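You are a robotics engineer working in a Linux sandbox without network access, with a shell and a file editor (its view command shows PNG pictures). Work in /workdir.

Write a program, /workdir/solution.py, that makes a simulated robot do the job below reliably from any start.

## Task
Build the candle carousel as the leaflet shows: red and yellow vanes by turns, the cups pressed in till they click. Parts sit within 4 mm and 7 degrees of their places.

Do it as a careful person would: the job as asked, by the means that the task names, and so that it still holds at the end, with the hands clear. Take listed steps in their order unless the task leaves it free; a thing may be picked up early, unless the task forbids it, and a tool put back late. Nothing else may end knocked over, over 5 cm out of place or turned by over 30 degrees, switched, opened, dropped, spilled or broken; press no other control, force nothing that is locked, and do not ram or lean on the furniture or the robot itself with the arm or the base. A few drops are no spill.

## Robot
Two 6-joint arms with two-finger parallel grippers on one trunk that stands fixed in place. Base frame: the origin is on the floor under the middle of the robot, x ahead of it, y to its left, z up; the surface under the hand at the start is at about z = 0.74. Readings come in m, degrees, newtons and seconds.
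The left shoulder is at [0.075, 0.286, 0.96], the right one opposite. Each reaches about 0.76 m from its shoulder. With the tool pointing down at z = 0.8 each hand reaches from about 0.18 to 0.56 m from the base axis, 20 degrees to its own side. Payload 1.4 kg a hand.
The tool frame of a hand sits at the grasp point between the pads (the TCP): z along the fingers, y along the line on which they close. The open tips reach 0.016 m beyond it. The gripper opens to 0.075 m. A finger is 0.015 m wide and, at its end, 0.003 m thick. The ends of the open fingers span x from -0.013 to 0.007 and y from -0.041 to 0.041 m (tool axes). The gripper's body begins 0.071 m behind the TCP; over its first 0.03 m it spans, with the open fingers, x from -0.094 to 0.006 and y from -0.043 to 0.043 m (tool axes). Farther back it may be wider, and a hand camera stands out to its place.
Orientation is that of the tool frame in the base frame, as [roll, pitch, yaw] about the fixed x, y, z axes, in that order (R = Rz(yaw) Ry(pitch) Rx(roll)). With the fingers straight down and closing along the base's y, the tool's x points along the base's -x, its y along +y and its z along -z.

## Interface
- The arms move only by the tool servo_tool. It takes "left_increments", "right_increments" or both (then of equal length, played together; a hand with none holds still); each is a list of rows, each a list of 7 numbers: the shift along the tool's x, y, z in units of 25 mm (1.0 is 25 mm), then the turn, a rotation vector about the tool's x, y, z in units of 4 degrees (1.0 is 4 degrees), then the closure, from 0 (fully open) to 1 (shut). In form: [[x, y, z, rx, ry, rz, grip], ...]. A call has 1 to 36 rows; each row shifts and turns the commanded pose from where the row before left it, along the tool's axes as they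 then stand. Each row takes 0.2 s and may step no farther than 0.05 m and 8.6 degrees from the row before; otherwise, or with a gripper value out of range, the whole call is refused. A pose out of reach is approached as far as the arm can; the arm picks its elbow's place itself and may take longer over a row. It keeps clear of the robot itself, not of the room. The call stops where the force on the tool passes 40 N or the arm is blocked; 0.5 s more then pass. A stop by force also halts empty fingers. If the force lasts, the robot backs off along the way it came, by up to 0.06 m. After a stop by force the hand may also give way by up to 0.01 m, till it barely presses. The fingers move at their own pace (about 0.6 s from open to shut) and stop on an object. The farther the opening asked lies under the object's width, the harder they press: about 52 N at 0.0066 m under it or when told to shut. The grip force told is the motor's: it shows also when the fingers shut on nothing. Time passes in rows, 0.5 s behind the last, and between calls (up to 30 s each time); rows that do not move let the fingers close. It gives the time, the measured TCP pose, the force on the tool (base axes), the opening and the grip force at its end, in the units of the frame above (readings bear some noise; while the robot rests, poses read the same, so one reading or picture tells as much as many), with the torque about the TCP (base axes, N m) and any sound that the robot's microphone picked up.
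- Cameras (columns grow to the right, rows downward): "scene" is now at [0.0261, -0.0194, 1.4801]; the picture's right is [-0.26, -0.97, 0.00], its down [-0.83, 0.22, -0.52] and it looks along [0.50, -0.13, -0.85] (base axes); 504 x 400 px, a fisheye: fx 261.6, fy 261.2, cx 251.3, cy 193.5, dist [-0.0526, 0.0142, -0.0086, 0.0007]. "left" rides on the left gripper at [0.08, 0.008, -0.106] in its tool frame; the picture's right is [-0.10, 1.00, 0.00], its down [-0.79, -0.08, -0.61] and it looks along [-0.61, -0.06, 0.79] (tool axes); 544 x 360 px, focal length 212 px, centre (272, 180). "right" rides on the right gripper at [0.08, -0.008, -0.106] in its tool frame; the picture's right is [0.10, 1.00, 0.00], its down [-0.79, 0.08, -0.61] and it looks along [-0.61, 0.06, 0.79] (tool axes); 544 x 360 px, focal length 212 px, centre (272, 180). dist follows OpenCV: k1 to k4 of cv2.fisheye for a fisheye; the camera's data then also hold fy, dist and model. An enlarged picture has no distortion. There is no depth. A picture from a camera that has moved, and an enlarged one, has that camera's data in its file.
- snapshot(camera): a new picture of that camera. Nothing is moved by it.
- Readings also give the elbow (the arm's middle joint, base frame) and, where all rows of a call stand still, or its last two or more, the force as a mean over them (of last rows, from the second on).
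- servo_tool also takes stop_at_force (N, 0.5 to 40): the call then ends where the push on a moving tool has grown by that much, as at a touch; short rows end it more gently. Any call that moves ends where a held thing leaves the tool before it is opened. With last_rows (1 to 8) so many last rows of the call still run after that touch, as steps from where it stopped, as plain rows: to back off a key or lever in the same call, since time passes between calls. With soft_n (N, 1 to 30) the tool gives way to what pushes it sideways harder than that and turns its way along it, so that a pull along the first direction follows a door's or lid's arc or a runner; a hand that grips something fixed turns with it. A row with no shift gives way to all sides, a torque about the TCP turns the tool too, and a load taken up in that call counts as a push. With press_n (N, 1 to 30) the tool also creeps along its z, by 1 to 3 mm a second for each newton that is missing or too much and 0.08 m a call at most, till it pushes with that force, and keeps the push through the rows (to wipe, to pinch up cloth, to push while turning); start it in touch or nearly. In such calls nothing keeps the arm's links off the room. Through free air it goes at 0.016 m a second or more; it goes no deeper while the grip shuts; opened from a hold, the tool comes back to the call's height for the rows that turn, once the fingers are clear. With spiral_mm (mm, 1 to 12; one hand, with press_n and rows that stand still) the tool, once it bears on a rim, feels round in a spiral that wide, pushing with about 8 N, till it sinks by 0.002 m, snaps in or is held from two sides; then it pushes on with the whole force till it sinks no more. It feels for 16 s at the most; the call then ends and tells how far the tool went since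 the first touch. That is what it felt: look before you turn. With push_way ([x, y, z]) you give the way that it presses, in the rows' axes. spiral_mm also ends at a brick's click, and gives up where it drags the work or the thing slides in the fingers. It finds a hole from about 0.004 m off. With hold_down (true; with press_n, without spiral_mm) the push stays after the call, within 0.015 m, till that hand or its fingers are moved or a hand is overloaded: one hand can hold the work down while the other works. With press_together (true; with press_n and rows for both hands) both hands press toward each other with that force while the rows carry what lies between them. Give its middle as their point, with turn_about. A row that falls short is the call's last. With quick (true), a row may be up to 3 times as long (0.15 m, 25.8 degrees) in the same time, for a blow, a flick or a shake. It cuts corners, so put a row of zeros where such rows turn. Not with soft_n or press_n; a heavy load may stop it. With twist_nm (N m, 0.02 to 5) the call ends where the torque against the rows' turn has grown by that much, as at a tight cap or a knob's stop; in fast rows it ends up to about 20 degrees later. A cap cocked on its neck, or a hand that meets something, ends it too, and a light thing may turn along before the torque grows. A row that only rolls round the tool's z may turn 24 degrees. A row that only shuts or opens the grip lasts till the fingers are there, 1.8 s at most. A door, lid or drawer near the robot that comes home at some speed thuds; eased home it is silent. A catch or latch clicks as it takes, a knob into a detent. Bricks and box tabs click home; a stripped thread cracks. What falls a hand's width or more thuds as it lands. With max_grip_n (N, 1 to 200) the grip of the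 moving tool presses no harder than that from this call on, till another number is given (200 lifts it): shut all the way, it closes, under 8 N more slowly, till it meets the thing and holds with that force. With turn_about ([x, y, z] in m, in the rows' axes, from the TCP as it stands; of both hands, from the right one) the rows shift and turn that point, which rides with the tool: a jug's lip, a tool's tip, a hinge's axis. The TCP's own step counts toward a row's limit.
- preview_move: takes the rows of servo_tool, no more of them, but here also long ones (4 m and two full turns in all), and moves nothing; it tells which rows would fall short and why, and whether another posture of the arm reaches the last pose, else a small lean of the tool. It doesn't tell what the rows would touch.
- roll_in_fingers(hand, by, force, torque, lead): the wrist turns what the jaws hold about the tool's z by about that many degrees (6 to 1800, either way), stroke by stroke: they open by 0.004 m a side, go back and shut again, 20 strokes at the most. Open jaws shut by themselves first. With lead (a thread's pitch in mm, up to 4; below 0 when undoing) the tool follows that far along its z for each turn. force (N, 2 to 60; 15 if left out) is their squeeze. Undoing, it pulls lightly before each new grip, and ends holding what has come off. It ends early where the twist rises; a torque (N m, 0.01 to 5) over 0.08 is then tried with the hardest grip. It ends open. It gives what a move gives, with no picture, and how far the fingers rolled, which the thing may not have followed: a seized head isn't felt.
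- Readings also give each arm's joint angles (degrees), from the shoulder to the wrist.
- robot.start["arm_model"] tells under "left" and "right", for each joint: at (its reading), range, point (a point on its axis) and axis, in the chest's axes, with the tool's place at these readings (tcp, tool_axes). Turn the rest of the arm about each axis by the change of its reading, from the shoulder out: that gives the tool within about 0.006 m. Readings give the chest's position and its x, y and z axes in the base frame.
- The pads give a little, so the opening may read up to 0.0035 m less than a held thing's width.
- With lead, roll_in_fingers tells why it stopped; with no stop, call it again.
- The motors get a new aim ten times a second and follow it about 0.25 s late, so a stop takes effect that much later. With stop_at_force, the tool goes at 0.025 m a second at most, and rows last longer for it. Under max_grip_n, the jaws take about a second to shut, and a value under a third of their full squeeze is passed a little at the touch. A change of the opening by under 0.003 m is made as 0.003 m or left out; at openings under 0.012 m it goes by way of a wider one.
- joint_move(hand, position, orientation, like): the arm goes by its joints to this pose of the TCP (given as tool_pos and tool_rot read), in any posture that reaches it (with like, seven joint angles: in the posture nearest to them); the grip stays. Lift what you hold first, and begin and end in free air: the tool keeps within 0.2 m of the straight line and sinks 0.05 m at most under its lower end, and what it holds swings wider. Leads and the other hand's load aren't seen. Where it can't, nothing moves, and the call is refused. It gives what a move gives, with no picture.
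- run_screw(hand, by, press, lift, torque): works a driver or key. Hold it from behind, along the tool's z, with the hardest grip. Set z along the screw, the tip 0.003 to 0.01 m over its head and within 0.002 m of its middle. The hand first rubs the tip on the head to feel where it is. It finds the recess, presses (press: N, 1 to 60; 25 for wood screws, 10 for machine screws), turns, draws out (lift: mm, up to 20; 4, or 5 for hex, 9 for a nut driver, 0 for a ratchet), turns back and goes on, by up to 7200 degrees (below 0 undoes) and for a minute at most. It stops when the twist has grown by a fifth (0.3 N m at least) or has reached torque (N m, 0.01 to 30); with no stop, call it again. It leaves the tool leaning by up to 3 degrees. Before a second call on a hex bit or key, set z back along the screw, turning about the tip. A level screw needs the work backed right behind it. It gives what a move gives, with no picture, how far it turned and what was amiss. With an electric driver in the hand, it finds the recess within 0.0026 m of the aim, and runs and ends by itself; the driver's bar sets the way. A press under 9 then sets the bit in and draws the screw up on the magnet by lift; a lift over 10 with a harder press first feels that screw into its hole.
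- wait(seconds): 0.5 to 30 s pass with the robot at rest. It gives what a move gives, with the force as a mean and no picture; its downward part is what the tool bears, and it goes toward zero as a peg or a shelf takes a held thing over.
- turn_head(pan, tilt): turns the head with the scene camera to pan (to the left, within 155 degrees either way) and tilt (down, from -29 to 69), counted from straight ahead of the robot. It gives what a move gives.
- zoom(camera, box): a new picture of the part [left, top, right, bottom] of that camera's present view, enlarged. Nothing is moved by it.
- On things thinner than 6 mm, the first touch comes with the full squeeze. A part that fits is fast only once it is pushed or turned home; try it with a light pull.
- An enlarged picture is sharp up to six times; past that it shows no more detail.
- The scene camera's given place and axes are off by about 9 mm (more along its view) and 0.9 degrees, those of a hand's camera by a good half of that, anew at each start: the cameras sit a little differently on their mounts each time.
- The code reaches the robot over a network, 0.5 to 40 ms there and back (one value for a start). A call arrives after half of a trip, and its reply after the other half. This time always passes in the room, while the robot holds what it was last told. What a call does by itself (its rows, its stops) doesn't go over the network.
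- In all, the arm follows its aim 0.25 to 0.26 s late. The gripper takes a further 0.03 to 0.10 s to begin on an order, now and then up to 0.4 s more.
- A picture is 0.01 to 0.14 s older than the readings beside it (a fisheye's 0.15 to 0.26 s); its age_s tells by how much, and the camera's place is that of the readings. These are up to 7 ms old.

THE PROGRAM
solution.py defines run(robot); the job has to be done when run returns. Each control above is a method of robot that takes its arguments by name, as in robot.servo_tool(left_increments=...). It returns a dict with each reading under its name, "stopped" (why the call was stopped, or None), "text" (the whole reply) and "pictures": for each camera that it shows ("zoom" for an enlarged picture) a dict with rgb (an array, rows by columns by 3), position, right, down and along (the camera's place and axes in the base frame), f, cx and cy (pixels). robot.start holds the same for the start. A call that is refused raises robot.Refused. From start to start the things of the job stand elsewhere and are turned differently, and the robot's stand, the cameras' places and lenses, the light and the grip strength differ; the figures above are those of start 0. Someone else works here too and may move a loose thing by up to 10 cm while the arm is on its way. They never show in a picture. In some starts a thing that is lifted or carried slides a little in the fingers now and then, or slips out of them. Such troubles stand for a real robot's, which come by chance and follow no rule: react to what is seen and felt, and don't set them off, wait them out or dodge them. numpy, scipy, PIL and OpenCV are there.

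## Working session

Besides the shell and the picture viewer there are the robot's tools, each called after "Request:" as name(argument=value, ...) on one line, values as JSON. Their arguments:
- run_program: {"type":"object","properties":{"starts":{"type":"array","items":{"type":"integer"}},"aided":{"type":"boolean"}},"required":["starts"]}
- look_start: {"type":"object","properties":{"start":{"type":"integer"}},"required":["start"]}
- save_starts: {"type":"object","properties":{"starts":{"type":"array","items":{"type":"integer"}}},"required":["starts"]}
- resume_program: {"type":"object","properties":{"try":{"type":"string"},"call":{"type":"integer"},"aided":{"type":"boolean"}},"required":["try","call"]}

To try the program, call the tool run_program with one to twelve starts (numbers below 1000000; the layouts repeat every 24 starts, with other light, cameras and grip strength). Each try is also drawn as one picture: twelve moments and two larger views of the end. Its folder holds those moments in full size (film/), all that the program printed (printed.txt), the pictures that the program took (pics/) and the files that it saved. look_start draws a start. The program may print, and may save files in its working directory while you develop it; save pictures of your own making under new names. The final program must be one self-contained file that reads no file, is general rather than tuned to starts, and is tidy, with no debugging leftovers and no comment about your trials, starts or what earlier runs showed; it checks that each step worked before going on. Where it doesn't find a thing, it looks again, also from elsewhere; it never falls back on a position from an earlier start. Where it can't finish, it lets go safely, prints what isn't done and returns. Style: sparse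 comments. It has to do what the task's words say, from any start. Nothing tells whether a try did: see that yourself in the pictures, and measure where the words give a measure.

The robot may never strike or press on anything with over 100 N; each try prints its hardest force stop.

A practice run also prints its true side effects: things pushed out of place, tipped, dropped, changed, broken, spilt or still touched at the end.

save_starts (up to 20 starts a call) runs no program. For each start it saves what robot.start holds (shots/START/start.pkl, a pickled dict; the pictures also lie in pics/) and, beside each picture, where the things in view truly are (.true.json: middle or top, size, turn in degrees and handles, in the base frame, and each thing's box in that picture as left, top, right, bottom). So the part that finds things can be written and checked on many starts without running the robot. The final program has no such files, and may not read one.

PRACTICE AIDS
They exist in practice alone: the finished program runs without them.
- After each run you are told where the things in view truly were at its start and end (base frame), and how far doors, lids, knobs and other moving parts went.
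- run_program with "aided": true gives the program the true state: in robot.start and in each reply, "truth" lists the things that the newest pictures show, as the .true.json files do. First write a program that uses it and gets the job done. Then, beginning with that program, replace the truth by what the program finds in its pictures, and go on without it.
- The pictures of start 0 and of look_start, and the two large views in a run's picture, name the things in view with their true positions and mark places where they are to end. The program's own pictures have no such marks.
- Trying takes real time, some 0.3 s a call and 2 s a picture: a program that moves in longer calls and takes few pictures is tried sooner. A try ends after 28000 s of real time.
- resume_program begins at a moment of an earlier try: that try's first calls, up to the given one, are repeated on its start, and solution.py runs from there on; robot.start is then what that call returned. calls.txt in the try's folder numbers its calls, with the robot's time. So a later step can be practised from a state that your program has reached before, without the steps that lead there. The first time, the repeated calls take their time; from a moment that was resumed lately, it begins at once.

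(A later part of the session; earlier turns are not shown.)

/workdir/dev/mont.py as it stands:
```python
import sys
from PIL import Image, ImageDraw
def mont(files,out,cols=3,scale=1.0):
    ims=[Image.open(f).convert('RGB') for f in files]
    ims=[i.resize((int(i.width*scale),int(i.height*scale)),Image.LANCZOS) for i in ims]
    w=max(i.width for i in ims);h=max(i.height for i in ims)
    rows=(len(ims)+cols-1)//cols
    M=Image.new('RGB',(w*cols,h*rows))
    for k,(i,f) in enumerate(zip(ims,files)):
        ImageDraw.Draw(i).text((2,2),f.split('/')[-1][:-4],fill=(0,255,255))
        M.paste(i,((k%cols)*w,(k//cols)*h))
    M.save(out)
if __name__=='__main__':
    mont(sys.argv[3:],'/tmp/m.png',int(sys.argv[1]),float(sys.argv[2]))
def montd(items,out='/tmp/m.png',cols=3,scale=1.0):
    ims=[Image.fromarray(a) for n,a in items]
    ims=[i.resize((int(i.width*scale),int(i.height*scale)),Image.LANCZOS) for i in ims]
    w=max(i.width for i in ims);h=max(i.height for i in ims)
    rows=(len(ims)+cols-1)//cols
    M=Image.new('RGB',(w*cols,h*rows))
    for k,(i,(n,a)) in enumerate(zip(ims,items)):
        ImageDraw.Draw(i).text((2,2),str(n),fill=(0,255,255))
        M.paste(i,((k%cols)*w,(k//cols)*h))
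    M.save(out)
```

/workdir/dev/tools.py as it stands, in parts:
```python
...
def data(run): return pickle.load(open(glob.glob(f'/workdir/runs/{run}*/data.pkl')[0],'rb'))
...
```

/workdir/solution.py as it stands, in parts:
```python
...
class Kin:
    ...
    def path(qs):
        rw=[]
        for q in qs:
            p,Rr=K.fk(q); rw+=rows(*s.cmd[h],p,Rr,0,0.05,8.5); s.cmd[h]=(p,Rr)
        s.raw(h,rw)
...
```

```bash
cd /workdir; cat src/c_fit.py src/d_arm.py
```

```text
# ---------------------------------------------------------------- fitting shapes to pictures

class Picture:
    """A picture without distortion; `told` is the camera's pose as the robot gives it."""

    def __init__(self, data, gains=(1, 1, 1)):
        self.rgb = cv2.GaussianBlur(np.asarray(data["rgb"], np.float32), (0, 0), 0.8) * np.float32(gains)
        self.f, self.centre = data["f"], np.array([data["cx"], data["cy"]]) - 0.5
        self.size = np.array(self.rgb.shape[1::-1])
        self.told = camera_pose(data)

    def project(self, P):
        return P[..., :2] / np.maximum(P[..., 2:], 1e-3) * self.f + self.centre

    def ray(self, u):
        u = (np.asarray(u, float) - self.centre) / self.f
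        return unit(np.concatenate([u, np.ones(u.shape[:-1] + (1,))], -1))

    def holds(self, u, margin=3):
        return ((u > margin) & (u < self.size - 1 - margin)).all(-1)

    def sample(self, u, image=None):
        u = np.float32(u)
        return cv2.remap(self.rgb if image is None else image, u[..., 0], u[..., 1], cv2.INTER_LINEAR,
                         borderMode=cv2.BORDER_REPLICATE)


def camera_pose(data):
    axes = np.array([data["right"], data["down"], data["along"]], float).T
    return frame(data["position"], Rotation.from_matrix(axes).as_matrix())


class Guess:
    """A pose being estimated, with what was known of it before; without that it is fixed."""

    def __init__(self, pose, known=None, prior=None):
        self.pose, self.known = pose.copy(), known
        self.prior = pose.copy() if prior is None else prior
        self.covariance = np.zeros((6, 6))


class Sight:
    """One shape in one picture; `screens` are the shapes that may hide it, each with its Guess."""

    def __init__(self, picture, camera, shape, body, screens=(), count=220):
        self.picture, self.camera, self.shape, self.body = picture, camera, shape, body
        self.screens, self.count = screens, count
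        self.points = np.zeros((0, 3))
        self.score = 0.0

    def relative(self):
        return inv(self.camera.pose) @ self.body.pose

    def trace(self):
        """Spreads points over the edges that the camera should see."""
        pic, T = self.picture, self.relative()
        eye = inv(T)[:3, 3]
        ends, outward, solid, edge = [], [], [], []
        for i, s in enumerate(self.shape.drawn):
            keep, out = s.seen_edges(eye)
            ends.append(s.vertices[s.edges[keep]])
            outward.append(out)
            solid.append(np.full(len(keep), i))
            edge.append(keep)
        ends, outward, solid, edge = (np.concatenate(x) for x in (ends, outward, solid, edge))
        seen = apply(T, ends)
        u = pic.project(seen)
        step = u[:, 1] - u[:, 0]
        usable = (seen[..., 2] > 0.02).all(1) & (u.max(1) > 0).all(1) & (u.min(1) < pic.size).all(1)
        length = np.linalg.norm(step, axis=1) * usable
        weight = length * np.array([3.0 if s.paint == "hole" else 1.0 for s in self.shape.drawn])[solid]
        total = np.cumsum(weight)
        self.spacing = max(2.0, total[-1] / self.count)
        at = np.arange(self.spacing / 2, total[-1], self.spacing)
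        k = np.searchsorted(total, at)
        t = (1 - (total[k] - at) / weight[k])[:, None]
        P = ends[k, 0] * (1 - t) + ends[k, 1] * t
        keep = pic.holds(pic.project(apply(T, P)))
        keep[keep] = ~self.shape.blocks(eye, P[keep])
        self.unscreened = int(keep.sum())
        world = apply(self.body.pose, P)
        for shape, guess in self.screens:
            back = inv(guess.pose)
            keep[keep] = ~shape.blocks(apply(back, self.camera.pose[:3, 3]), apply(back, world[keep]), 0.5 * MM, -0.8 * MM)
        k, self.points, self.along = k[keep], P[keep], t[keep]
        self.solid, self.edge = solid[k], edge[k]
        normal = unit(step[k][:, ::-1] * [1, -1])
        self.pixels = pic.project(apply(T, self.points))
        side = ((pic.project(apply(T, self.points + 1e-4 * outward[k])) - self.pixels) * normal).sum(1)
        self.normal = normal * np.where(side < 0, -1, 1)[:, None]
        self.rim = np.abs(outward[k]).sum(1) > 0

    def strength(self, reach):
        """How much each place along each point's normal looks like that point's edge."""
        steps = np.arange(-reach - 3, reach + 4)
        line = self.pixels[:, None] + self.normal[:, None] * steps[:, None]
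        aside = 1.5 * self.normal[:, None, ::-1] * [1, -1]
        colour = (self.picture.sample(line - aside) + self.picture.sample(line) + self.picture.sample(line + aside)) / 3
        slope = (colour[:, 4:-2] - colour[:, 2:-4]) / 2
        grey = slope.mean(-1)
        size = np.sqrt(grey ** 2 + 2 * ((slope - grey[..., None]) ** 2).sum(-1))
        inner, outer = colour[:, :-6], colour[:, 6:]
        contrast = size / (1.5 + 0.012 * (inner + outer).mean(-1))
        trust = np.ones_like(size)
        for i in np.unique(self.solid):
            m = self.solid == i
            trust[m] = plausible(self.shape.drawn[i].paint, inner[m], outer[m], self.rim[m, None])
        return size, trust * contrast ** 2 / (1 + contrast ** 2)

    def match(self, reach):
        self.trace()
        if not len(self.points):
            return
        size, quality = self.strength(reach)
        a, b, c = size[:, :-2], size[:, 1:-1], size[:, 2:]
        quality = quality[:, 1:-1] * ((b >= a) & (b > c)) * (0.6 + 0.4 * b / (size.max(1, keepdims=True) + 1e-6))
        offset = np.arange(1 - reach, reach) + 0.5 * (a - c) / np.minimum(a - 2 * b + c, -1e-6)
        best = np.argsort(-quality, axis=1)[:, :4]
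        self.quality = np.take_along_axis(quality, best, 1)
        self.offset = np.take_along_axis(offset, best, 1) * (self.quality > 0)

    def pull(self, sigma):
        """Residuals in pixels, their weights, and how they change with a nudge of the body or the camera."""
        X = apply(self.relative(), self.points)
        miss = self.offset - ((self.picture.project(X) - self.pixels) * self.normal).sum(1)[:, None]
        like = self.quality * np.exp(-0.5 * (miss / sigma) ** 2)
        total = like.sum(1) + 1e-9
        self.support = (self.quality * np.exp(-0.5 * (miss / 1.5) ** 2)).max(1)
        self.score = float(self.support.mean())
        scale = self.picture.f / X[:, 2]
        grad = np.c_[self.normal, -(self.normal * X[:, :2]).sum(1) / X[:, 2]] * scale[:, None]
        grad = grad @ self.camera.pose[:3, :3].T
        lever = self.points @ self.body.pose[:3, :3].T
        sight = X @ self.camera.pose[:3, :3].T
        noise = 0.6 ** 2 + (0.15 * MM * scale) ** 2 + (0.25 * sigma) ** 2
        weight = total / (total + 0.15) / noise * min(1.0, 50 / len(X), self.spacing / 8)
        return (like * miss).sum(1) / total, weight, np.c_[grad, cross(lever, grad)], -np.c_[grad, cross(sight, grad)]


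def adjust(sights, reaches=(12, 6, 4)):
    """Moves the free poses until the shapes' edges lie on the pictures' edges."""
    free = list({id(g): g for s in sights for g in (s.camera, s.body) if g.known is not None}.values())
    slot = {id(g): slice(6 * i, 6 * i + 6) for i, g in enumerate(free)}
    for reach in reaches:
        for s in sights:
            s.match(reach)
            s.score = 0.0
        for sigma in np.maximum(1.0, reach * np.array([0.5, 0.35, 0.25, 0.2])):
            H, b = np.zeros((6 * len(free),) * 2), np.zeros(6 * len(free))
            for g in free:
                H[slot[id(g)], slot[id(g)]] += g.known
                b[slot[id(g)]] += g.known @ gap(g.prior, g.pose)
            for s in sights:
                if len(s.points):
                    residual, weight, by_body, by_camera = s.pull(sigma)
                    J = np.zeros((len(residual), len(b)))
                    for g, part in ((s.body, by_body), (s.camera, by_camera)):
                        if g.known is not None:
                            J[:, slot[id(g)]] += part
                    H += J.T @ (J * weight[:, None])
                    b += J.T @ (residual * weight)
            covariance = np.linalg.inv(H)
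            step = covariance @ b
            for g in free:
                g.pose = nudge(g.pose, step[slot[id(g)]])
                g.covariance = covariance[slot[id(g)], slot[id(g)]]


def slide(sight, reach):
    """The shift in pixels that best lays the shape's edges on the picture, by trying all up to `reach`."""
    sight.trace()
    if len(sight.points) < 10:
        return np.zeros(2)
    pic = sight.picture
    shrink = max(1, int(np.ceil(reach / 16)))
    small = cv2.GaussianBlur(pic.rgb, (0, 0), 0.7 * shrink)
    ticks = np.arange(-reach, reach + 1, shrink)
    shifts = np.stack(np.meshgrid(ticks, ticks), -1).reshape(-1, 2)
    m = slice(None, None, max(1, len(sight.points) // 100))
    at = sight.pixels[m, None] + shifts
    out = sight.normal[m, None] * (1 + shrink)
    inner, outer = pic.sample(at - out, small), pic.sample(at + out, small)
    contrast = np.linalg.norm(inner - outer, axis=-1) / (12 + 0.12 * (inner + outer).mean(-1))
    quality = contrast ** 2 / (1 + contrast ** 2)
    solid, rim = sight.solid[m], sight.rim[m]
    for i in np.unique(solid):
        k = solid == i
        quality[k] *= plausible(sight.shape.drawn[i].paint, inner[k], outer[k], rim[k, None])
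    total = np.where(pic.holds(at), quality, 0.2).mean(0) * (1 - 0.05 * (shifts ** 2).sum(1) / reach ** 2)
    return shifts[np.argmax(total)].astype(float)


def snap_to(sight, reach, mover):
    """Moves the body or the camera across the line of sight by the best shift."""
    du = slide(sight, reach)
    if len(sight.points):
        depth = apply(sight.relative(), sight.points)[:, 2].mean()
        d = sight.camera.pose[:3, :2] @ du * depth / sight.picture.f
        mover.pose = shift(*(d if mover is sight.body else -d)) @ mover.pose


# ---------------------------------------------------------------- the arms

def turns(axis, degrees):
    a = np.radians(degrees)
    i, j = (axis + 1) % 3, (axis + 2) % 3
    T = np.tile(np.eye(4), np.shape(a) + (1, 1))
    T[..., i, i] = T[..., j, j] = np.cos(a)
    T[..., j, i], T[..., i, j] = np.sin(a), -np.sin(a)
    return T


class Linkage:
    """The arm as its motors read it. Joints: swivel, shoulder, elbow, wrist pitch, wrist side, roll."""
    AXES = (2, 1, 1, 1, 0, 2)
    SQUARE = np.array([0, 0, 90, 90, 90, 0.0])

    def __init__(self, model, chest):
        used = [i for i, a in enumerate(model["axis"]) if np.any(a)]
        at, limits, point, axis = (np.array(model[k], float)[used] for k in ("at", "range", "point", "axis"))
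        moved, points, signs = np.eye(4), [], []
        for i in range(6):
            points.append(apply(moved, point[i]))
            signs.append(np.sign((moved[:3, :3] @ axis[i])[self.AXES[i]]))
            moved = moved @ frame(point[i]) @ turn(axis[i], self.SQUARE[i] - at[i]) @ frame(-point[i])
        wrist = np.array([points[5][0], points[0][1], points[4][2]])
        points[0][2] = points[1][2]
        self.root = chest @ frame(points[0])
        self.links = [(b - a) * [1, 0, 1] for a, b in zip(points[:4], points[1:4] + [wrist])]
        self.tool = frame((apply(moved, model["tcp"]) - wrist) * [1, 0, 1], np.diag([-1.0, 1, -1]))
        self.limits = np.sort((limits - self.SQUARE[:, None]) * np.array(signs)[:, None], axis=1)

    def chain(self, q, root):
        T, frames = root, []
        for i, axis in enumerate(self.AXES):
            if 0 < i < 5:
                T = T @ frame(self.links[i - 1])
            T = T @ turns(axis, q[..., i])
            frames.append(T)
        return frames

    def pose(self, q):
        return self.chain(q, self.root)[-1] @ self.tool

    def solve(self, W):
        """Joint angles for wrist frames given in the root's axes; NaN beyond reach."""
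        swivel = np.degrees(np.arctan2(W[..., 1, 3], W[..., 0, 3]))
        W = turns(2, -swivel) @ W
        side = -np.arcsin(np.clip(W[..., 1, 2], -1, 1))
        pitch = np.arctan2(W[..., 0, 2], W[..., 2, 2])
        roll = np.arctan2(W[..., 1, 0], W[..., 1, 1])
        shoulder, upper, fore, drop = (v[2] + 1j * v[0] for v in self.links)
        aim = W[..., 2, 3] + 1j * W[..., 0, 3] - drop * np.exp(1j * pitch) - shoulder
        cos = (np.abs(aim) ** 2 - abs(upper) ** 2 - abs(fore) ** 2) / (2 * abs(upper) * abs(fore))
        elbow = np.where(np.abs(cos) < 1, np.arccos(np.clip(cos, -1, 1)), np.nan) - np.angle(fore / upper)
        lift = np.angle(aim) - np.angle(upper + fore * np.exp(1j * elbow))
        bend = wrap(np.degrees(pitch - lift - elbow) + 90) - 90
        return np.stack([swivel, np.degrees(lift), np.degrees(elbow), bend, np.degrees(side), np.degrees(roll)], -1)

    def angles(self, T):
        return self.solve(inv(self.root) @ T @ inv(self.tool))


class ArmModel(Linkage):
    """Where the tool truly is: joint offsets, root and tool offsets and sag, learnt from pictures."""

    def __init__(self, model, chest):
        super().__init__(model, chest)
        self.errors = np.concatenate([np.zeros(18), [0.15, 0.08, 0.15]])
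        self.doubt = np.diag(np.concatenate([[1, 1.2, 1, 2, 2, 2.5], [12, 12, 8, 0.5, 0.5, 0.5],
                                             [3, 3, 3, 0.4, 0.4, 0.4], [0.2, 0.2, 0.2]]) ** 2)

    def offsets(self, errors):
        scale = np.array([MM] * 3 + [np.pi / 180] * 3)
        return nudge(self.root, errors[6:12] * scale), self.tool @ nudge(np.eye(4), errors[12:18] * scale)

    def slack(self, q, errors):
        upper, fore, hand = np.moveaxis(np.radians(np.cumsum(q[..., 1:4], -1)), -1, 0)
        load = np.stack([1.2 * np.sin(upper) + 0.9 * np.cos(fore), 0.9 * np.cos(fore), -1.5 * np.sin(hand)], -1)
        out = np.zeros(np.shape(q)) + errors[:6]
        out[..., 1:4] += load * errors[18:]
        return out

    def frames(self, q, errors=None):
        errors = self.errors if errors is None else errors
        root, tool = self.offsets(errors)
        frames = self.chain(q + self.slack(q, errors), root)
        return frames + [frames[-1] @ tool]

    def true_pose(self, q):
        return self.frames(q)[-1]

    def joints_for(self, T):
        root, tool = self.offsets(self.errors)
        q = self.solve(inv(root) @ T @ inv(tool))
        return q - self.slack(q, self.errors)

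    def room(self, q):
        """Degrees left before the nearest joint limit; -inf beyond reach."""
        return np.nan_to_num(np.minimum(q - self.limits[:, 0], self.limits[:, 1] - q).min(-1), nan=-np.inf)

    def jacobian(self, q, point):
        frames = self.frames(q)
        axes = np.array([T[:3, a] for T, a in zip(frames, self.AXES)])
        return np.hstack([cross(axes, point - np.array([T[:3, 3] for T in frames[:6]])), axes]).T

    def linearised(self, q, mount):
        seen = self.true_pose(q) @ mount
        H = np.array([gap(self.frames(q, self.errors + 0.01 * e)[-1] @ mount, seen) for e in np.eye(21)]).T / 0.01
        J = self.jacobian(q, seen[:3, 3]) * np.radians([0.14, 0.04, 0.04, 0.05, 0.06, 0.06])
        return seen, H, J @ J.T + np.linalg.inv(spread(0.4, 0.06))

    def expect(self, q, mount):
        seen, H, play = self.linearised(q, mount)
        return Guess(seen, np.linalg.inv(H @ self.doubt @ H.T + play))

    def learn(self, q, mount, camera):
        """Takes in a camera pose that was fitted starting from `expect`."""
        seen, H, play = self.linearised(q, mount)
        gain = self.doubt @ H.T @ np.linalg.inv(H @ self.doubt @ H.T + play)
        self.errors = self.errors + gain @ gap(camera.pose, seen)
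        self.doubt = self.doubt - gain @ (H @ self.doubt @ H.T + play - camera.covariance) @ gain.T


def tool_reading(reply, hand):
    return frame(reply[hand + "_tool_pos"], Rotation.from_euler("xyz", reply[hand + "_tool_rot"], degrees=True).as_matrix())
```

```bash
cd /workdir; cat dev/tools.py dev/basic.py dev/calib.py dev/fit_base.py
```

```text
import sys,pickle,glob,os
sys.path.insert(0,'/workdir/dev')
import numpy as np, cv2
from mont import montd
np.set_printoptions(precision=2,suppress=True,linewidth=170)
def load(ns,upto='z'):
    for f in sorted(glob.glob('/workdir/src/*.py')):
        if os.path.basename(f)[0]<=upto: exec(compile(open(f).read(),f,'exec'),ns)
def data(run): return pickle.load(open(glob.glob(f'/workdir/runs/{run}*/data.pkl')[0],'rb'))
def overlay(sights,scale=1,flip=False,crop=False):
    im=np.clip(sights[0].picture.rgb,0,255).astype(np.uint8); im=cv2.resize(im,None,fx=scale,fy=scale,interpolation=cv2.INTER_CUBIC)
    for s in sights:
        s.match(4)
        if not len(s.points): continue
        s.pull(1.0)
        for u,q in zip(s.pixels,s.support):
            cv2.circle(im,tuple(np.round(((u+0.5)*scale-0.5)*16).astype(int).tolist()),14,(0,255,0) if q>0.3 else (0,80,255),-1,cv2.LINE_AA,4)
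    if crop:
        u=np.vstack([s.pixels for s in sights if len(s.points)])*scale; a=np.maximum(u.min(0)-20,0).astype(int); b=(u.max(0)+20).astype(int); im=im[a[1]:b[1],a[0]:b[0]]
    return im[::-1,::-1].copy() if flip else im
def shapefit(ns,build,par,sig,sights,iters=4,reach=5,verbose=True):
    """joint fit of shape parameters (dict) and free poses"""
    bld=lambda p,key: build(p) if key is None else build(p,key)
    apply=ns['apply']; keys=[k for k in par if sig.get(k,sig['*'])>0]; p0=dict(par)
    free=list({id(g): g for s in sights for g in (s.camera, s.body) if g.known is not None}.values())
    slot={id(g):slice(6*i,6*i+6) for i,g in enumerate(free)}; n=6*len(free)
    for it in range(iters):
        SH={key:(bld(par,key),[bld({**par,k:par[k]+1e-3},key) for k in keys]) for key in {getattr(s,'key',None) for s in sights}}
        H=np.zeros((n+len(keys),)*2); b=np.zeros(n+len(keys)); rs=[]
        for g in free:
            H[slot[id(g)],slot[id(g)]]+=g.known; b[slot[id(g)]]+=g.known@ns['gap'](g.prior,g.pose)
        for i,k in enumerate(keys):
            w=1/sig.get(k,sig['*'])**2; H[n+i,n+i]+=w; b[n+i]+=w*(p0[k]-par[k])
        for s in sights:
            sh,ds=SH[getattr(s,'key',None)]; s.shape=sh; s.match(reach)
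            if not len(s.points): continue
            r,w,Jb,Jc=s.pull(max(1.2,reach*0.45)); J=np.zeros((len(r),len(b))); rs.append(s.score)
            for g,P in ((s.body,Jb),(s.camera,Jc)):
                if g.known is not None: J[:,slot[id(g)]]+=P
            for i,d in enumerate(ds):
                dP=np.zeros((len(r),3))
                for j in np.unique(s.solid):
                    m=s.solid==j; dv=(d.drawn[j].vertices-sh.drawn[j].vertices)[sh.drawn[j].edges[s.edge[m]]]
                    dP[m]=dv[:,0]*(1-s.along[m])+dv[:,1]*s.along[m]
                J[:,n+i]=((dP@s.body.pose[:3,:3].T)*Jb[:,:3]).sum(1)/1e-3
            w=w*4
            H+=J.T@(J*w[:,None]); b+=J.T@(r*w)
        C=np.linalg.inv(H); st=C@b
        for g in free: g.pose=ns['nudge'](g.pose,st[slot[id(g)]])
        par={**par,**{k:par[k]+st[n+i] for i,k in enumerate(keys)}}
    for s in sights: s.shape=bld(par,getattr(s,'key',None))
    if verbose: print('score %.2f'%np.mean(rs),' '.join('%s=%.2f(%.2f)'%(k,par[k],C[n+i,n+i]**.5) for i,k in enumerate(keys)))
    return par
import numpy as np, pickle
from scipy.spatial.transform import Rotation as Rot
def down(yaw=0,pitch=0,roll=0):
    return Rot.from_euler('z',yaw,degrees=True).as_matrix()@Rot.from_euler('y',-pitch,degrees=True).as_matrix()@Rot.from_euler('x',roll,degrees=True).as_matrix()@np.diag([-1.,1,-1])
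def pose(r,h):
    return np.array(r[h+'_tool_pos']), Rot.from_euler('xyz',r[h+'_tool_rot'],degrees=True).as_matrix()
def rows(p0,R0,p1,R1,g,step=0.04,ang=8):
    rv=Rot.from_matrix(R0.T@R1).as_rotvec()
    n=int(max(1,np.ceil(np.linalg.norm(p1-p0)/step),np.ceil(np.degrees(np.linalg.norm(rv))/ang)))
    out=[];R=R0
    for i in range(n):
        out.append([*(R.T@(p1-p0)/n/0.025),*(np.degrees(rv)/n/4),g]); R=R@Rot.from_rotvec(rv/n).as_matrix()
    return [[float(x) for x in r] for r in out]
def fish_px(c,P):
    d=np.array(P)-c['position']; x,y,z=d@c['right'],d@c['down'],d@c['along']
    rr=np.hypot(x,y); th=np.arctan2(rr,z); k=c['dist']
    td=th*(1+k[0]*th**2+k[1]*th**4+k[2]*th**6+k[3]*th**8)
    return np.array([c['cx']+c['f']*td*x/rr,c['cy']+c['fy']*td*y/rr])
def pin_px(c,P):
    d=np.array(P)-c['position']; x,y,z=d@c['right'],d@c['down'],d@c['along']
    return np.array([c['cx']+c['f']*x/z,c['cy']+c['f']*y/z])
class Rec:
    def __init__(s,robot):
        s.robot=robot; s.r=robot.start; s.D=[]; s.L=[]
        s.cmd={h:pose(s.r,h) for h in ('left','right')}; s.g={'left':0,'right':0}; s.truth={}
        s.note(s.r)
    def note(s,r):
        for t in r.get('truth') or []: s.truth[(t['name'],tuple(t['centre']))]=t
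    def state(s): return {k:v for k,v in s.r.items() if k not in('pictures','text','truth','arm_model')}
    def raw(s,h,rw,**kw):
        s.r=s.robot.servo_tool(**{h+'_increments':rw},**kw); s.L.append((h,rw,kw,s.state(),s.r['text'])); return s.r
    def go(s,h,p,R,g=None,meas=False,step=0.04,**kw):
        if g is not None: s.g[h]=g
        p=np.array(p,float)
        a=pose(s.r,h) if meas else s.cmd[h]
        s.raw(h,rows(*a,p,R,s.g[h],step),**kw); s.cmd[h]=(p,R); return s.r
    def snap(s,cam,name=''):
        z=s.robot.snapshot(camera=cam); s.note(z); c=z['pictures'][cam]; s.D.append((name or cam,cam,c,s.state(),z.get('truth'))); return c
    def zoom(s,cam,b,name=''):
        z=s.robot.zoom(camera=cam,box=[float(x) for x in b]); c=z['pictures']['zoom']; s.D.append((name or cam,cam,c,s.state(),z.get('truth'))); return c
    def save(s):
        pickle.dump(dict(D=s.D,L=s.L,T=list(s.truth.values()),model=s.robot.start.get('arm_model')),open('data.pkl','wb'))
from tools import *
load(globals(),'d')
def base_shape():
    return Shape([Lathe('wood',[(0,0,0),(122,0,0),(122,17,1),(0,17,0)]),Lathe('metal',[(0,17,0),(8.15,17,1),(8.15,20.4,1),(2.8,20.4,0),(2.8,88,0),(.8,95,0),(0,95,0)],24)],[Mouths(ring_of(circle(96.1,0,5.5),3),17)])
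def calibrated(st):
    C=pickle.load(open('/workdir/dev/campose.pkl','rb')); out={}
    for h in HANDS:
        S=[c for c in C if c[0]==st and c[1]==h and c[6]>0.7]; A=ArmModel(S[0][7][h],frame([0,0,.96]))
        A.doubt[12:15,12:15]=np.eye(3)*36
        for _,_,told,true,cov,state,sc,_ in S:
            T=tool_reading(state,h); A.mount=inv(T)@told; q=A.angles(T); g=A.expect(q,A.mount)
            e=gap(true,g.pose); Ki=np.linalg.inv(cov); g.covariance=np.linalg.inv(g.known+Ki); g.pose=nudge(g.pose,g.covariance@Ki@e)
            A.learn(q,A.mount,g)
            if __name__=='__main__' and h=='right': print(q,e[:3]*1000,np.degrees(e[3:]),np.abs(A.pose(q)-T).max(),np.abs(A.joints_for(A.true_pose(q))-q).max())
        out[h]=A
    return out
if __name__=='__main__':
    A=calibrated(0); print(A['left'].limits,A['left'].links,A['left'].tool,A['right'].errors)
from tools import *
load(globals())
def build(p):
    h=p['h']
    return Shape([Lathe('wood',[(0,0,0),(p['R'],0,0),(p['R'],h-p['c'],0),(p['R']-p['c'],h,1),(0,h,0)]),
      Lathe('metal',[(0,h,0),(p['cr'],h,1),(p['cr'],p['ch'],1),(p['pr'],p['ch'],0),(p['pr'],p['ph'],0),(0.8,p['top'],0),(0,p['top'],0)],24)],
      [Mouths(ring_of(circle(p['hr'],0,p['r']),3),h)])
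par=dict(h=16,R=122,c=0.01,cr=8.2,ch=20,pr=2.8,ph=88,top=95,hr=96,r=5.5)
SS=[]
for st in (0,3,6):
    d=data(f'009_start{st}'); t=[t for t in d['T'] if 'base' in t['name']][0]
    body=Guess(frame([*t['centre'][:2],0.74])@turn('z',t['yaw']+30),spread([1e-3]*3,[1e-3,1e-3,1e-3]))
    sh=build(par)
    for n,cam,c,state,tr in d['D']:
        if n!='base': continue
        pic=Picture(c); g=Guess(pic.told,spread(20,4)); s=Sight(pic,g,sh,body); s.cam=cam; s.state=state; s.st=st; s.model=d['model']
        best=None
        for k in range(6):
            g.pose=pic.told.copy()
            if k: g.pose=nudge(g.pose,np.random.randn(6)*[.006,.006,.006,.03,.03,.03])
            snap_to(s,32,g); adjust([s],(16,10,6,4))
            if best is None or s.score>best[0]: best=(s.score,g.pose.copy())
        g.pose=best[1]; s.score=best[0]; SS.append(s)
print(np.array([s.score for s in SS]))
good=[s for s in SS if s.score>0.45]
for i in range(4): par=shapefit(globals(),build,par,{'*':3,'R':0.001,'c':0},good,reach=4)
montd([(s.cam+str(i),overlay([s],flip=s.cam!='scene')) for i,s in enumerate(SS)][::10],cols=3)
pickle.dump([(s.st,s.cam,s.picture.told,s.camera.pose,s.camera.covariance,s.state,s.score,s.model) for s in SS],open('dev/campose.pkl','wb'))
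```

```bash
cd /workdir; cat dev/mont.py; cat solution.py | tail -40; python3 -c "
import sys; sys.path.insert(0,'dev')
from tools import *
d=data('008_start0')
for i,(n,cam,c,s,t) in enumerate(d['D']): print(i,n,cam,c['rgb'].shape,round(c['f']))
for t in d['T']: print(t)
"
```

```text
import sys
from PIL import Image, ImageDraw
def mont(files,out,cols=3,scale=1.0):
    ims=[Image.open(f).convert('RGB') for f in files]
    ims=[i.resize((int(i.width*scale),int(i.height*scale)),Image.LANCZOS) for i in ims]
    w=max(i.width for i in ims);h=max(i.height for i in ims)
    rows=(len(ims)+cols-1)//cols
    M=Image.new('RGB',(w*cols,h*rows))
    for k,(i,f) in enumerate(zip(ims,files)):
        ImageDraw.Draw(i).text((2,2),f.split('/')[-1][:-4],fill=(0,255,255))
        M.paste(i,((k%cols)*w,(k//cols)*h))
    M.save(out)
if __name__=='__main__':
    mont(sys.argv[3:],'/tmp/m.png',int(sys.argv[1]),float(sys.argv[2]))
def montd(items,out='/tmp/m.png',cols=3,scale=1.0):
    ims=[Image.fromarray(a) for n,a in items]
    ims=[i.resize((int(i.width*scale),int(i.height*scale)),Image.LANCZOS) for i in ims]
    w=max(i.width for i in ims);h=max(i.height for i in ims)
    rows=(len(ims)+cols-1)//cols
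    M=Image.new('RGB',(w*cols,h*rows))
    for k,(i,(n,a)) in enumerate(zip(ims,items)):
        ImageDraw.Draw(i).text((2,2),str(n),fill=(0,255,255))
        M.paste(i,((k%cols)*w,(k//cols)*h))
    M.save(out)
        for i in range(6):
            pts.append(R@s.pt[i]+t); axs.append(R@s.ax[i])
            Ri=Rot.from_rotvec(s.ax[i]*np.radians(q[i]-s.q0[i])).as_matrix()
            t=t+R@(s.pt[i]-Ri@s.pt[i]); R=R@Ri
        p=R@s.p0+t; Rt=R@s.R0
        if full: return p,Rt,np.array(pts),np.array(axs)
        return p,Rt
    def ik(s,p,R,q=None,it=60):
        q=np.array(s.q0 if q is None else q,float)
        for _ in range(it):
            pc,Rc,pts,axs=s.fk(q,True)
            e=np.r_[p-pc,0.3*Rot.from_matrix(R@Rc.T).as_rotvec()]
            if np.linalg.norm(e)<1e-5: break
            J=np.vstack([np.cross(axs,pc-pts).T,0.3*axs.T])
            dq=np.degrees(np.linalg.solve(J.T@J+1e-5*np.eye(6),J.T@e))
            dq*=min(1,20/np.abs(dq).max())
            q=np.clip(q+dq,s.rng[:,0],s.rng[:,1])
        return q,np.linalg.norm(e)
def run(robot):
    s=Rec(robot); h='right'; K=Kin(robot.start['arm_model'][h]); rng=np.random.default_rng(1)
    s.go('left',[0.2,0.55,1.0],down(60,10))
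    s.go(h,[0.42,-0.1,0.98],down(35,35))
    P=np.array([0.45,-0.02,0.88]); R=down(35,30)
    s.go(h,P,R); q0,_=K.ik(P,R,[0,30,90,60,90,0]); out=[]
    def qread(): return K.ik(*pose(s.r,h),q0)[0]
    def path(qs):
        rw=[]
        for q in qs:
            p,Rr=K.fk(q); rw+=rows(*s.cmd[h],p,Rr,0,0.05,8.5); s.cmd[h]=(p,Rr)
        s.raw(h,rw)
    def note(tag,qc): out.append((tag,qc.copy(),qread(),s.r[h+'_contact_force'],s.r['time_s']))
    # hysteresis loops, all joints at once
    for v in list(np.arange(0,1.6,.15))+list(np.arange(1.5,-1.6,-.15))+list(np.arange(-1.5,0.1,.15)):
        qc=q0+v*np.array([1,1,-1,1,1,1]); path([qc]); note('loop',qc)
    for name,amp,seq in (('d1',1.0,[1,-.85,.7,-.55,.4,-.25,.1,0]),('d2',0.8,[1,1,-.8,-.8,.6,.6,-.4,-.4,.2,.2,0]),('d3',1.5,[1,-.9,.8,-.7,.6,-.5,.4,-.3,.2,-.1,0]),('none',0,[0]),('side',1.0,[1,1,.5,0])):
        for i in range(8):
            qc=q0+rng.uniform(-.5,.5,6)
            path([qc+amp*v*np.array([.7,.7,-1,1.2,1.2,1.2]) for v in seq]); note(name,qc)
            if name in('d2','none'): s.snap(h,name)
    pickle.dump(out,open('out.pkl','wb')); s.save()
0 pump_full right (360, 544, 3) 212
1 pump right (360, 544, 3) 839
2 pump_full right (360, 544, 3) 212
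3 pump right (360, 544, 3) 737
4 pump_full right (360, 544, 3) 212
5 pump right (360, 544, 3) 697
6 base_full right (360, 544, 3) 212
7 base right (360, 544, 3) 469
8 base_full right (360, 544, 3) 212
9 base right (360, 544, 3) 447
10 base_full right (360, 544, 3) 212
11 base right (360, 544, 3) 393
12 hub_full right (360, 544, 3) 212
13 hub right (360, 544, 3) 758
14 hub_full right (360, 544, 3) 212
15 hub right (360, 544, 3) 648
16 hub_full right (360, 544, 3) 212
17 hub right (360, 544, 3) 607
18 vane_full right (360, 544, 3) 212
19 vane right (360, 544, 3) 476
20 vane_full right (360, 544, 3) 212
21 vane right (360, 544, 3) 484
22 cup_full left (360, 544, 3) 212
23 cup left (360, 544, 3) 976
24 cup_full left (360, 544, 3) 212
25 cup left (360, 544, 3) 837
26 cup_full left (360, 544, 3) 212
27 cup left (360, 544, 3) 817
28 vaneh_full left (360, 544, 3) 212
29 vaneh left (360, 544, 3) 589
30 vaneh_full left (360, 544, 3) 212
31 vaneh left (360, 544, 3) 509
32 vaneh_full left (360, 544, 3) 212
33 vaneh left (360, 544, 3) 508
34 vaneh_full left (360, 544, 3) 212
35 vaneh left (360, 544, 3) 566
36 candle_full left (360, 544, 3) 212
37 candle left (360, 544, 3) 644
{'name': 'carousel base', 'centre': [0.453, 0.001, 0.789], 'size': [0.243, 0.243, 0.098], 'yaw': -74.0, 'tilt': 0, 'foot_top_z': [0.74, 0.838]}
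{'name': 'carousel turntable', 'centre': [0.32, -0.41, 0.836], 'size': [0.121, 0.122, 0.191], 'yaw': 138.0, 'tilt': 0, 'foot_top_z': [0.74, 0.931]}
{'name': 'peg pumpkin', 'centre': [0.412, -0.248, 0.765], 'size': [0.033, 0.032, 0.05], 'yaw': -86.0, 'tilt': 0, 'foot_top_z': [0.74, 0.79]}
{'name': 'slim candle', 'centre': [0.402, 0.355, 0.787], 'size': [0.016, 0.016, 0.082], 'yaw': -90.0, 'tilt': 0, 'foot_top_z': [0.746, 0.828]}
{'name': 'peg pumpkin', 'centre': [0.326, -0.275, 0.765], 'size': [0.033, 0.032, 0.05], 'yaw': -177.0, 'tilt': 0, 'foot_top_z': [0.74, 0.79]}
{'name': 'slim candle', 'centre': [0.402, 0.28, 0.787], 'size': [0.016, 0.016, 0.082], 'yaw': -90.0, 'tilt': 0, 'foot_top_z': [0.746, 0.828]}
{'name': 'peg pumpkin', 'centre': [0.308, -0.197, 0.765], 'size': [0.033, 0.032, 0.05], 'yaw': 26.0, 'tilt': 0, 'foot_top_z': [0.74, 0.79]}
{'name': 'slim candle', 'centre': [0.402, 0.205, 0.787], 'size': [0.016, 0.016, 0.082], 'yaw': -90.0, 'tilt': 0, 'foot_top_z': [0.746, 0.828]}
{'name': 'fan hub', 'centre': [0.548, -0.479, 0.764], 'size': [0.058, 0.058, 0.048], 'yaw': -73.0, 'tilt': 0, 'foot_top_z': [0.74, 0.788]}
{'name': 'red leaf vane', 'centre': [0.57, 0.422, 0.747], 'size': [0.118, 0.043, 0.042], 'yaw': -168.0, 'tilt': 42, 'foot_top_z': [0.706, 0.787]}
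{'name': 'yellow leaf vane', 'centre': [0.508, 0.205, 0.767], 'size': [0.118, 0.043, 0.042], 'yaw': 0.0, 'tilt': 3, 'foot_top_z': [0.743, 0.79]}
{'name': 'red leaf vane', 'centre': [0.508, 0.28, 0.767], 'size': [0.118, 0.043, 0.042], 'yaw': 0.0, 'tilt': 3, 'foot_top_z': [0.743, 0.79]}
{'name': 'yellow leaf vane', 'centre': [0.58, -0.21, 0.757], 'size': [0.118, 0.043, 0.042], 'yaw': 179.0, 'tilt': 82, 'foot_top_z': [0.721, 0.792]}
{'name': 'red leaf vane', 'centre': [0.623, -0.311, 0.747], 'size': [0.118, 0.043, 0.042], 'yaw': 23.0, 'tilt': 42, 'foot_top_z': [0.706, 0.787]}
{'name': 'yellow leaf vane', 'centre': [0.569, -0.375, 0.766], 'size': [0.118, 0.043, 0.042], 'yaw': 0.0, 'tilt': 3, 'foot_top_z': [0.743, 0.79]}
{'name': 'candle cup', 'centre': [0.309, 0.453, 0.757], 'size': [0.038, 0.038, 0.035], 'yaw': -99.0, 'tilt': 0, 'foot_top_z': [0.74, 0.775]}
{'name': 'candle cup', 'centre': [0.294, 0.304, 0.757], 'size': [0.038, 0.038, 0.035], 'yaw': 145.0, 'tilt': 0, 'foot_top_z': [0.74, 0.775]}
{'name': 'candle cup', 'centre': [0.345, 0.205, 0.767], 'size': [0.038, 0.038, 0.035], 'yaw': 90.0, 'tilt': 0, 'foot_top_z': [0.75, 0.785]}
```

View /workdir/start0/pics/000_scene.png

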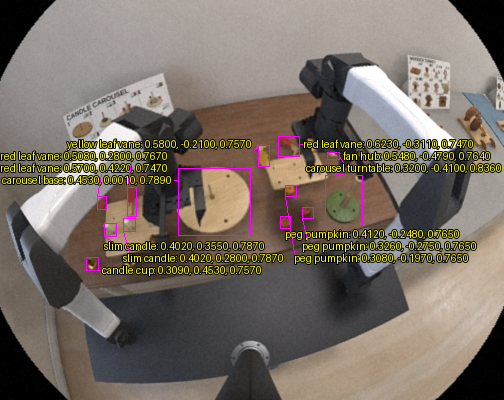

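```bash
cd /workdir; python3 -c "
import sys; sys.path.insert(0,'dev')
from tools import *
d=data('008_start0')
D=d['D']
montd([(str(i)+D[i][0],D[i][2]['rgb'][::-1,::-1].copy()) for i in (1,3,5,13,15,17,23,25,27)],cols=3)
montd([(str(i)+D[i][0],D[i][2]['rgb'][::-1,::-1].copy()) for i in (19,21,29,31,33,35,37,9,11)],cols=3,out='/tmp/m2.png')
"
```

```text
(no output)
```

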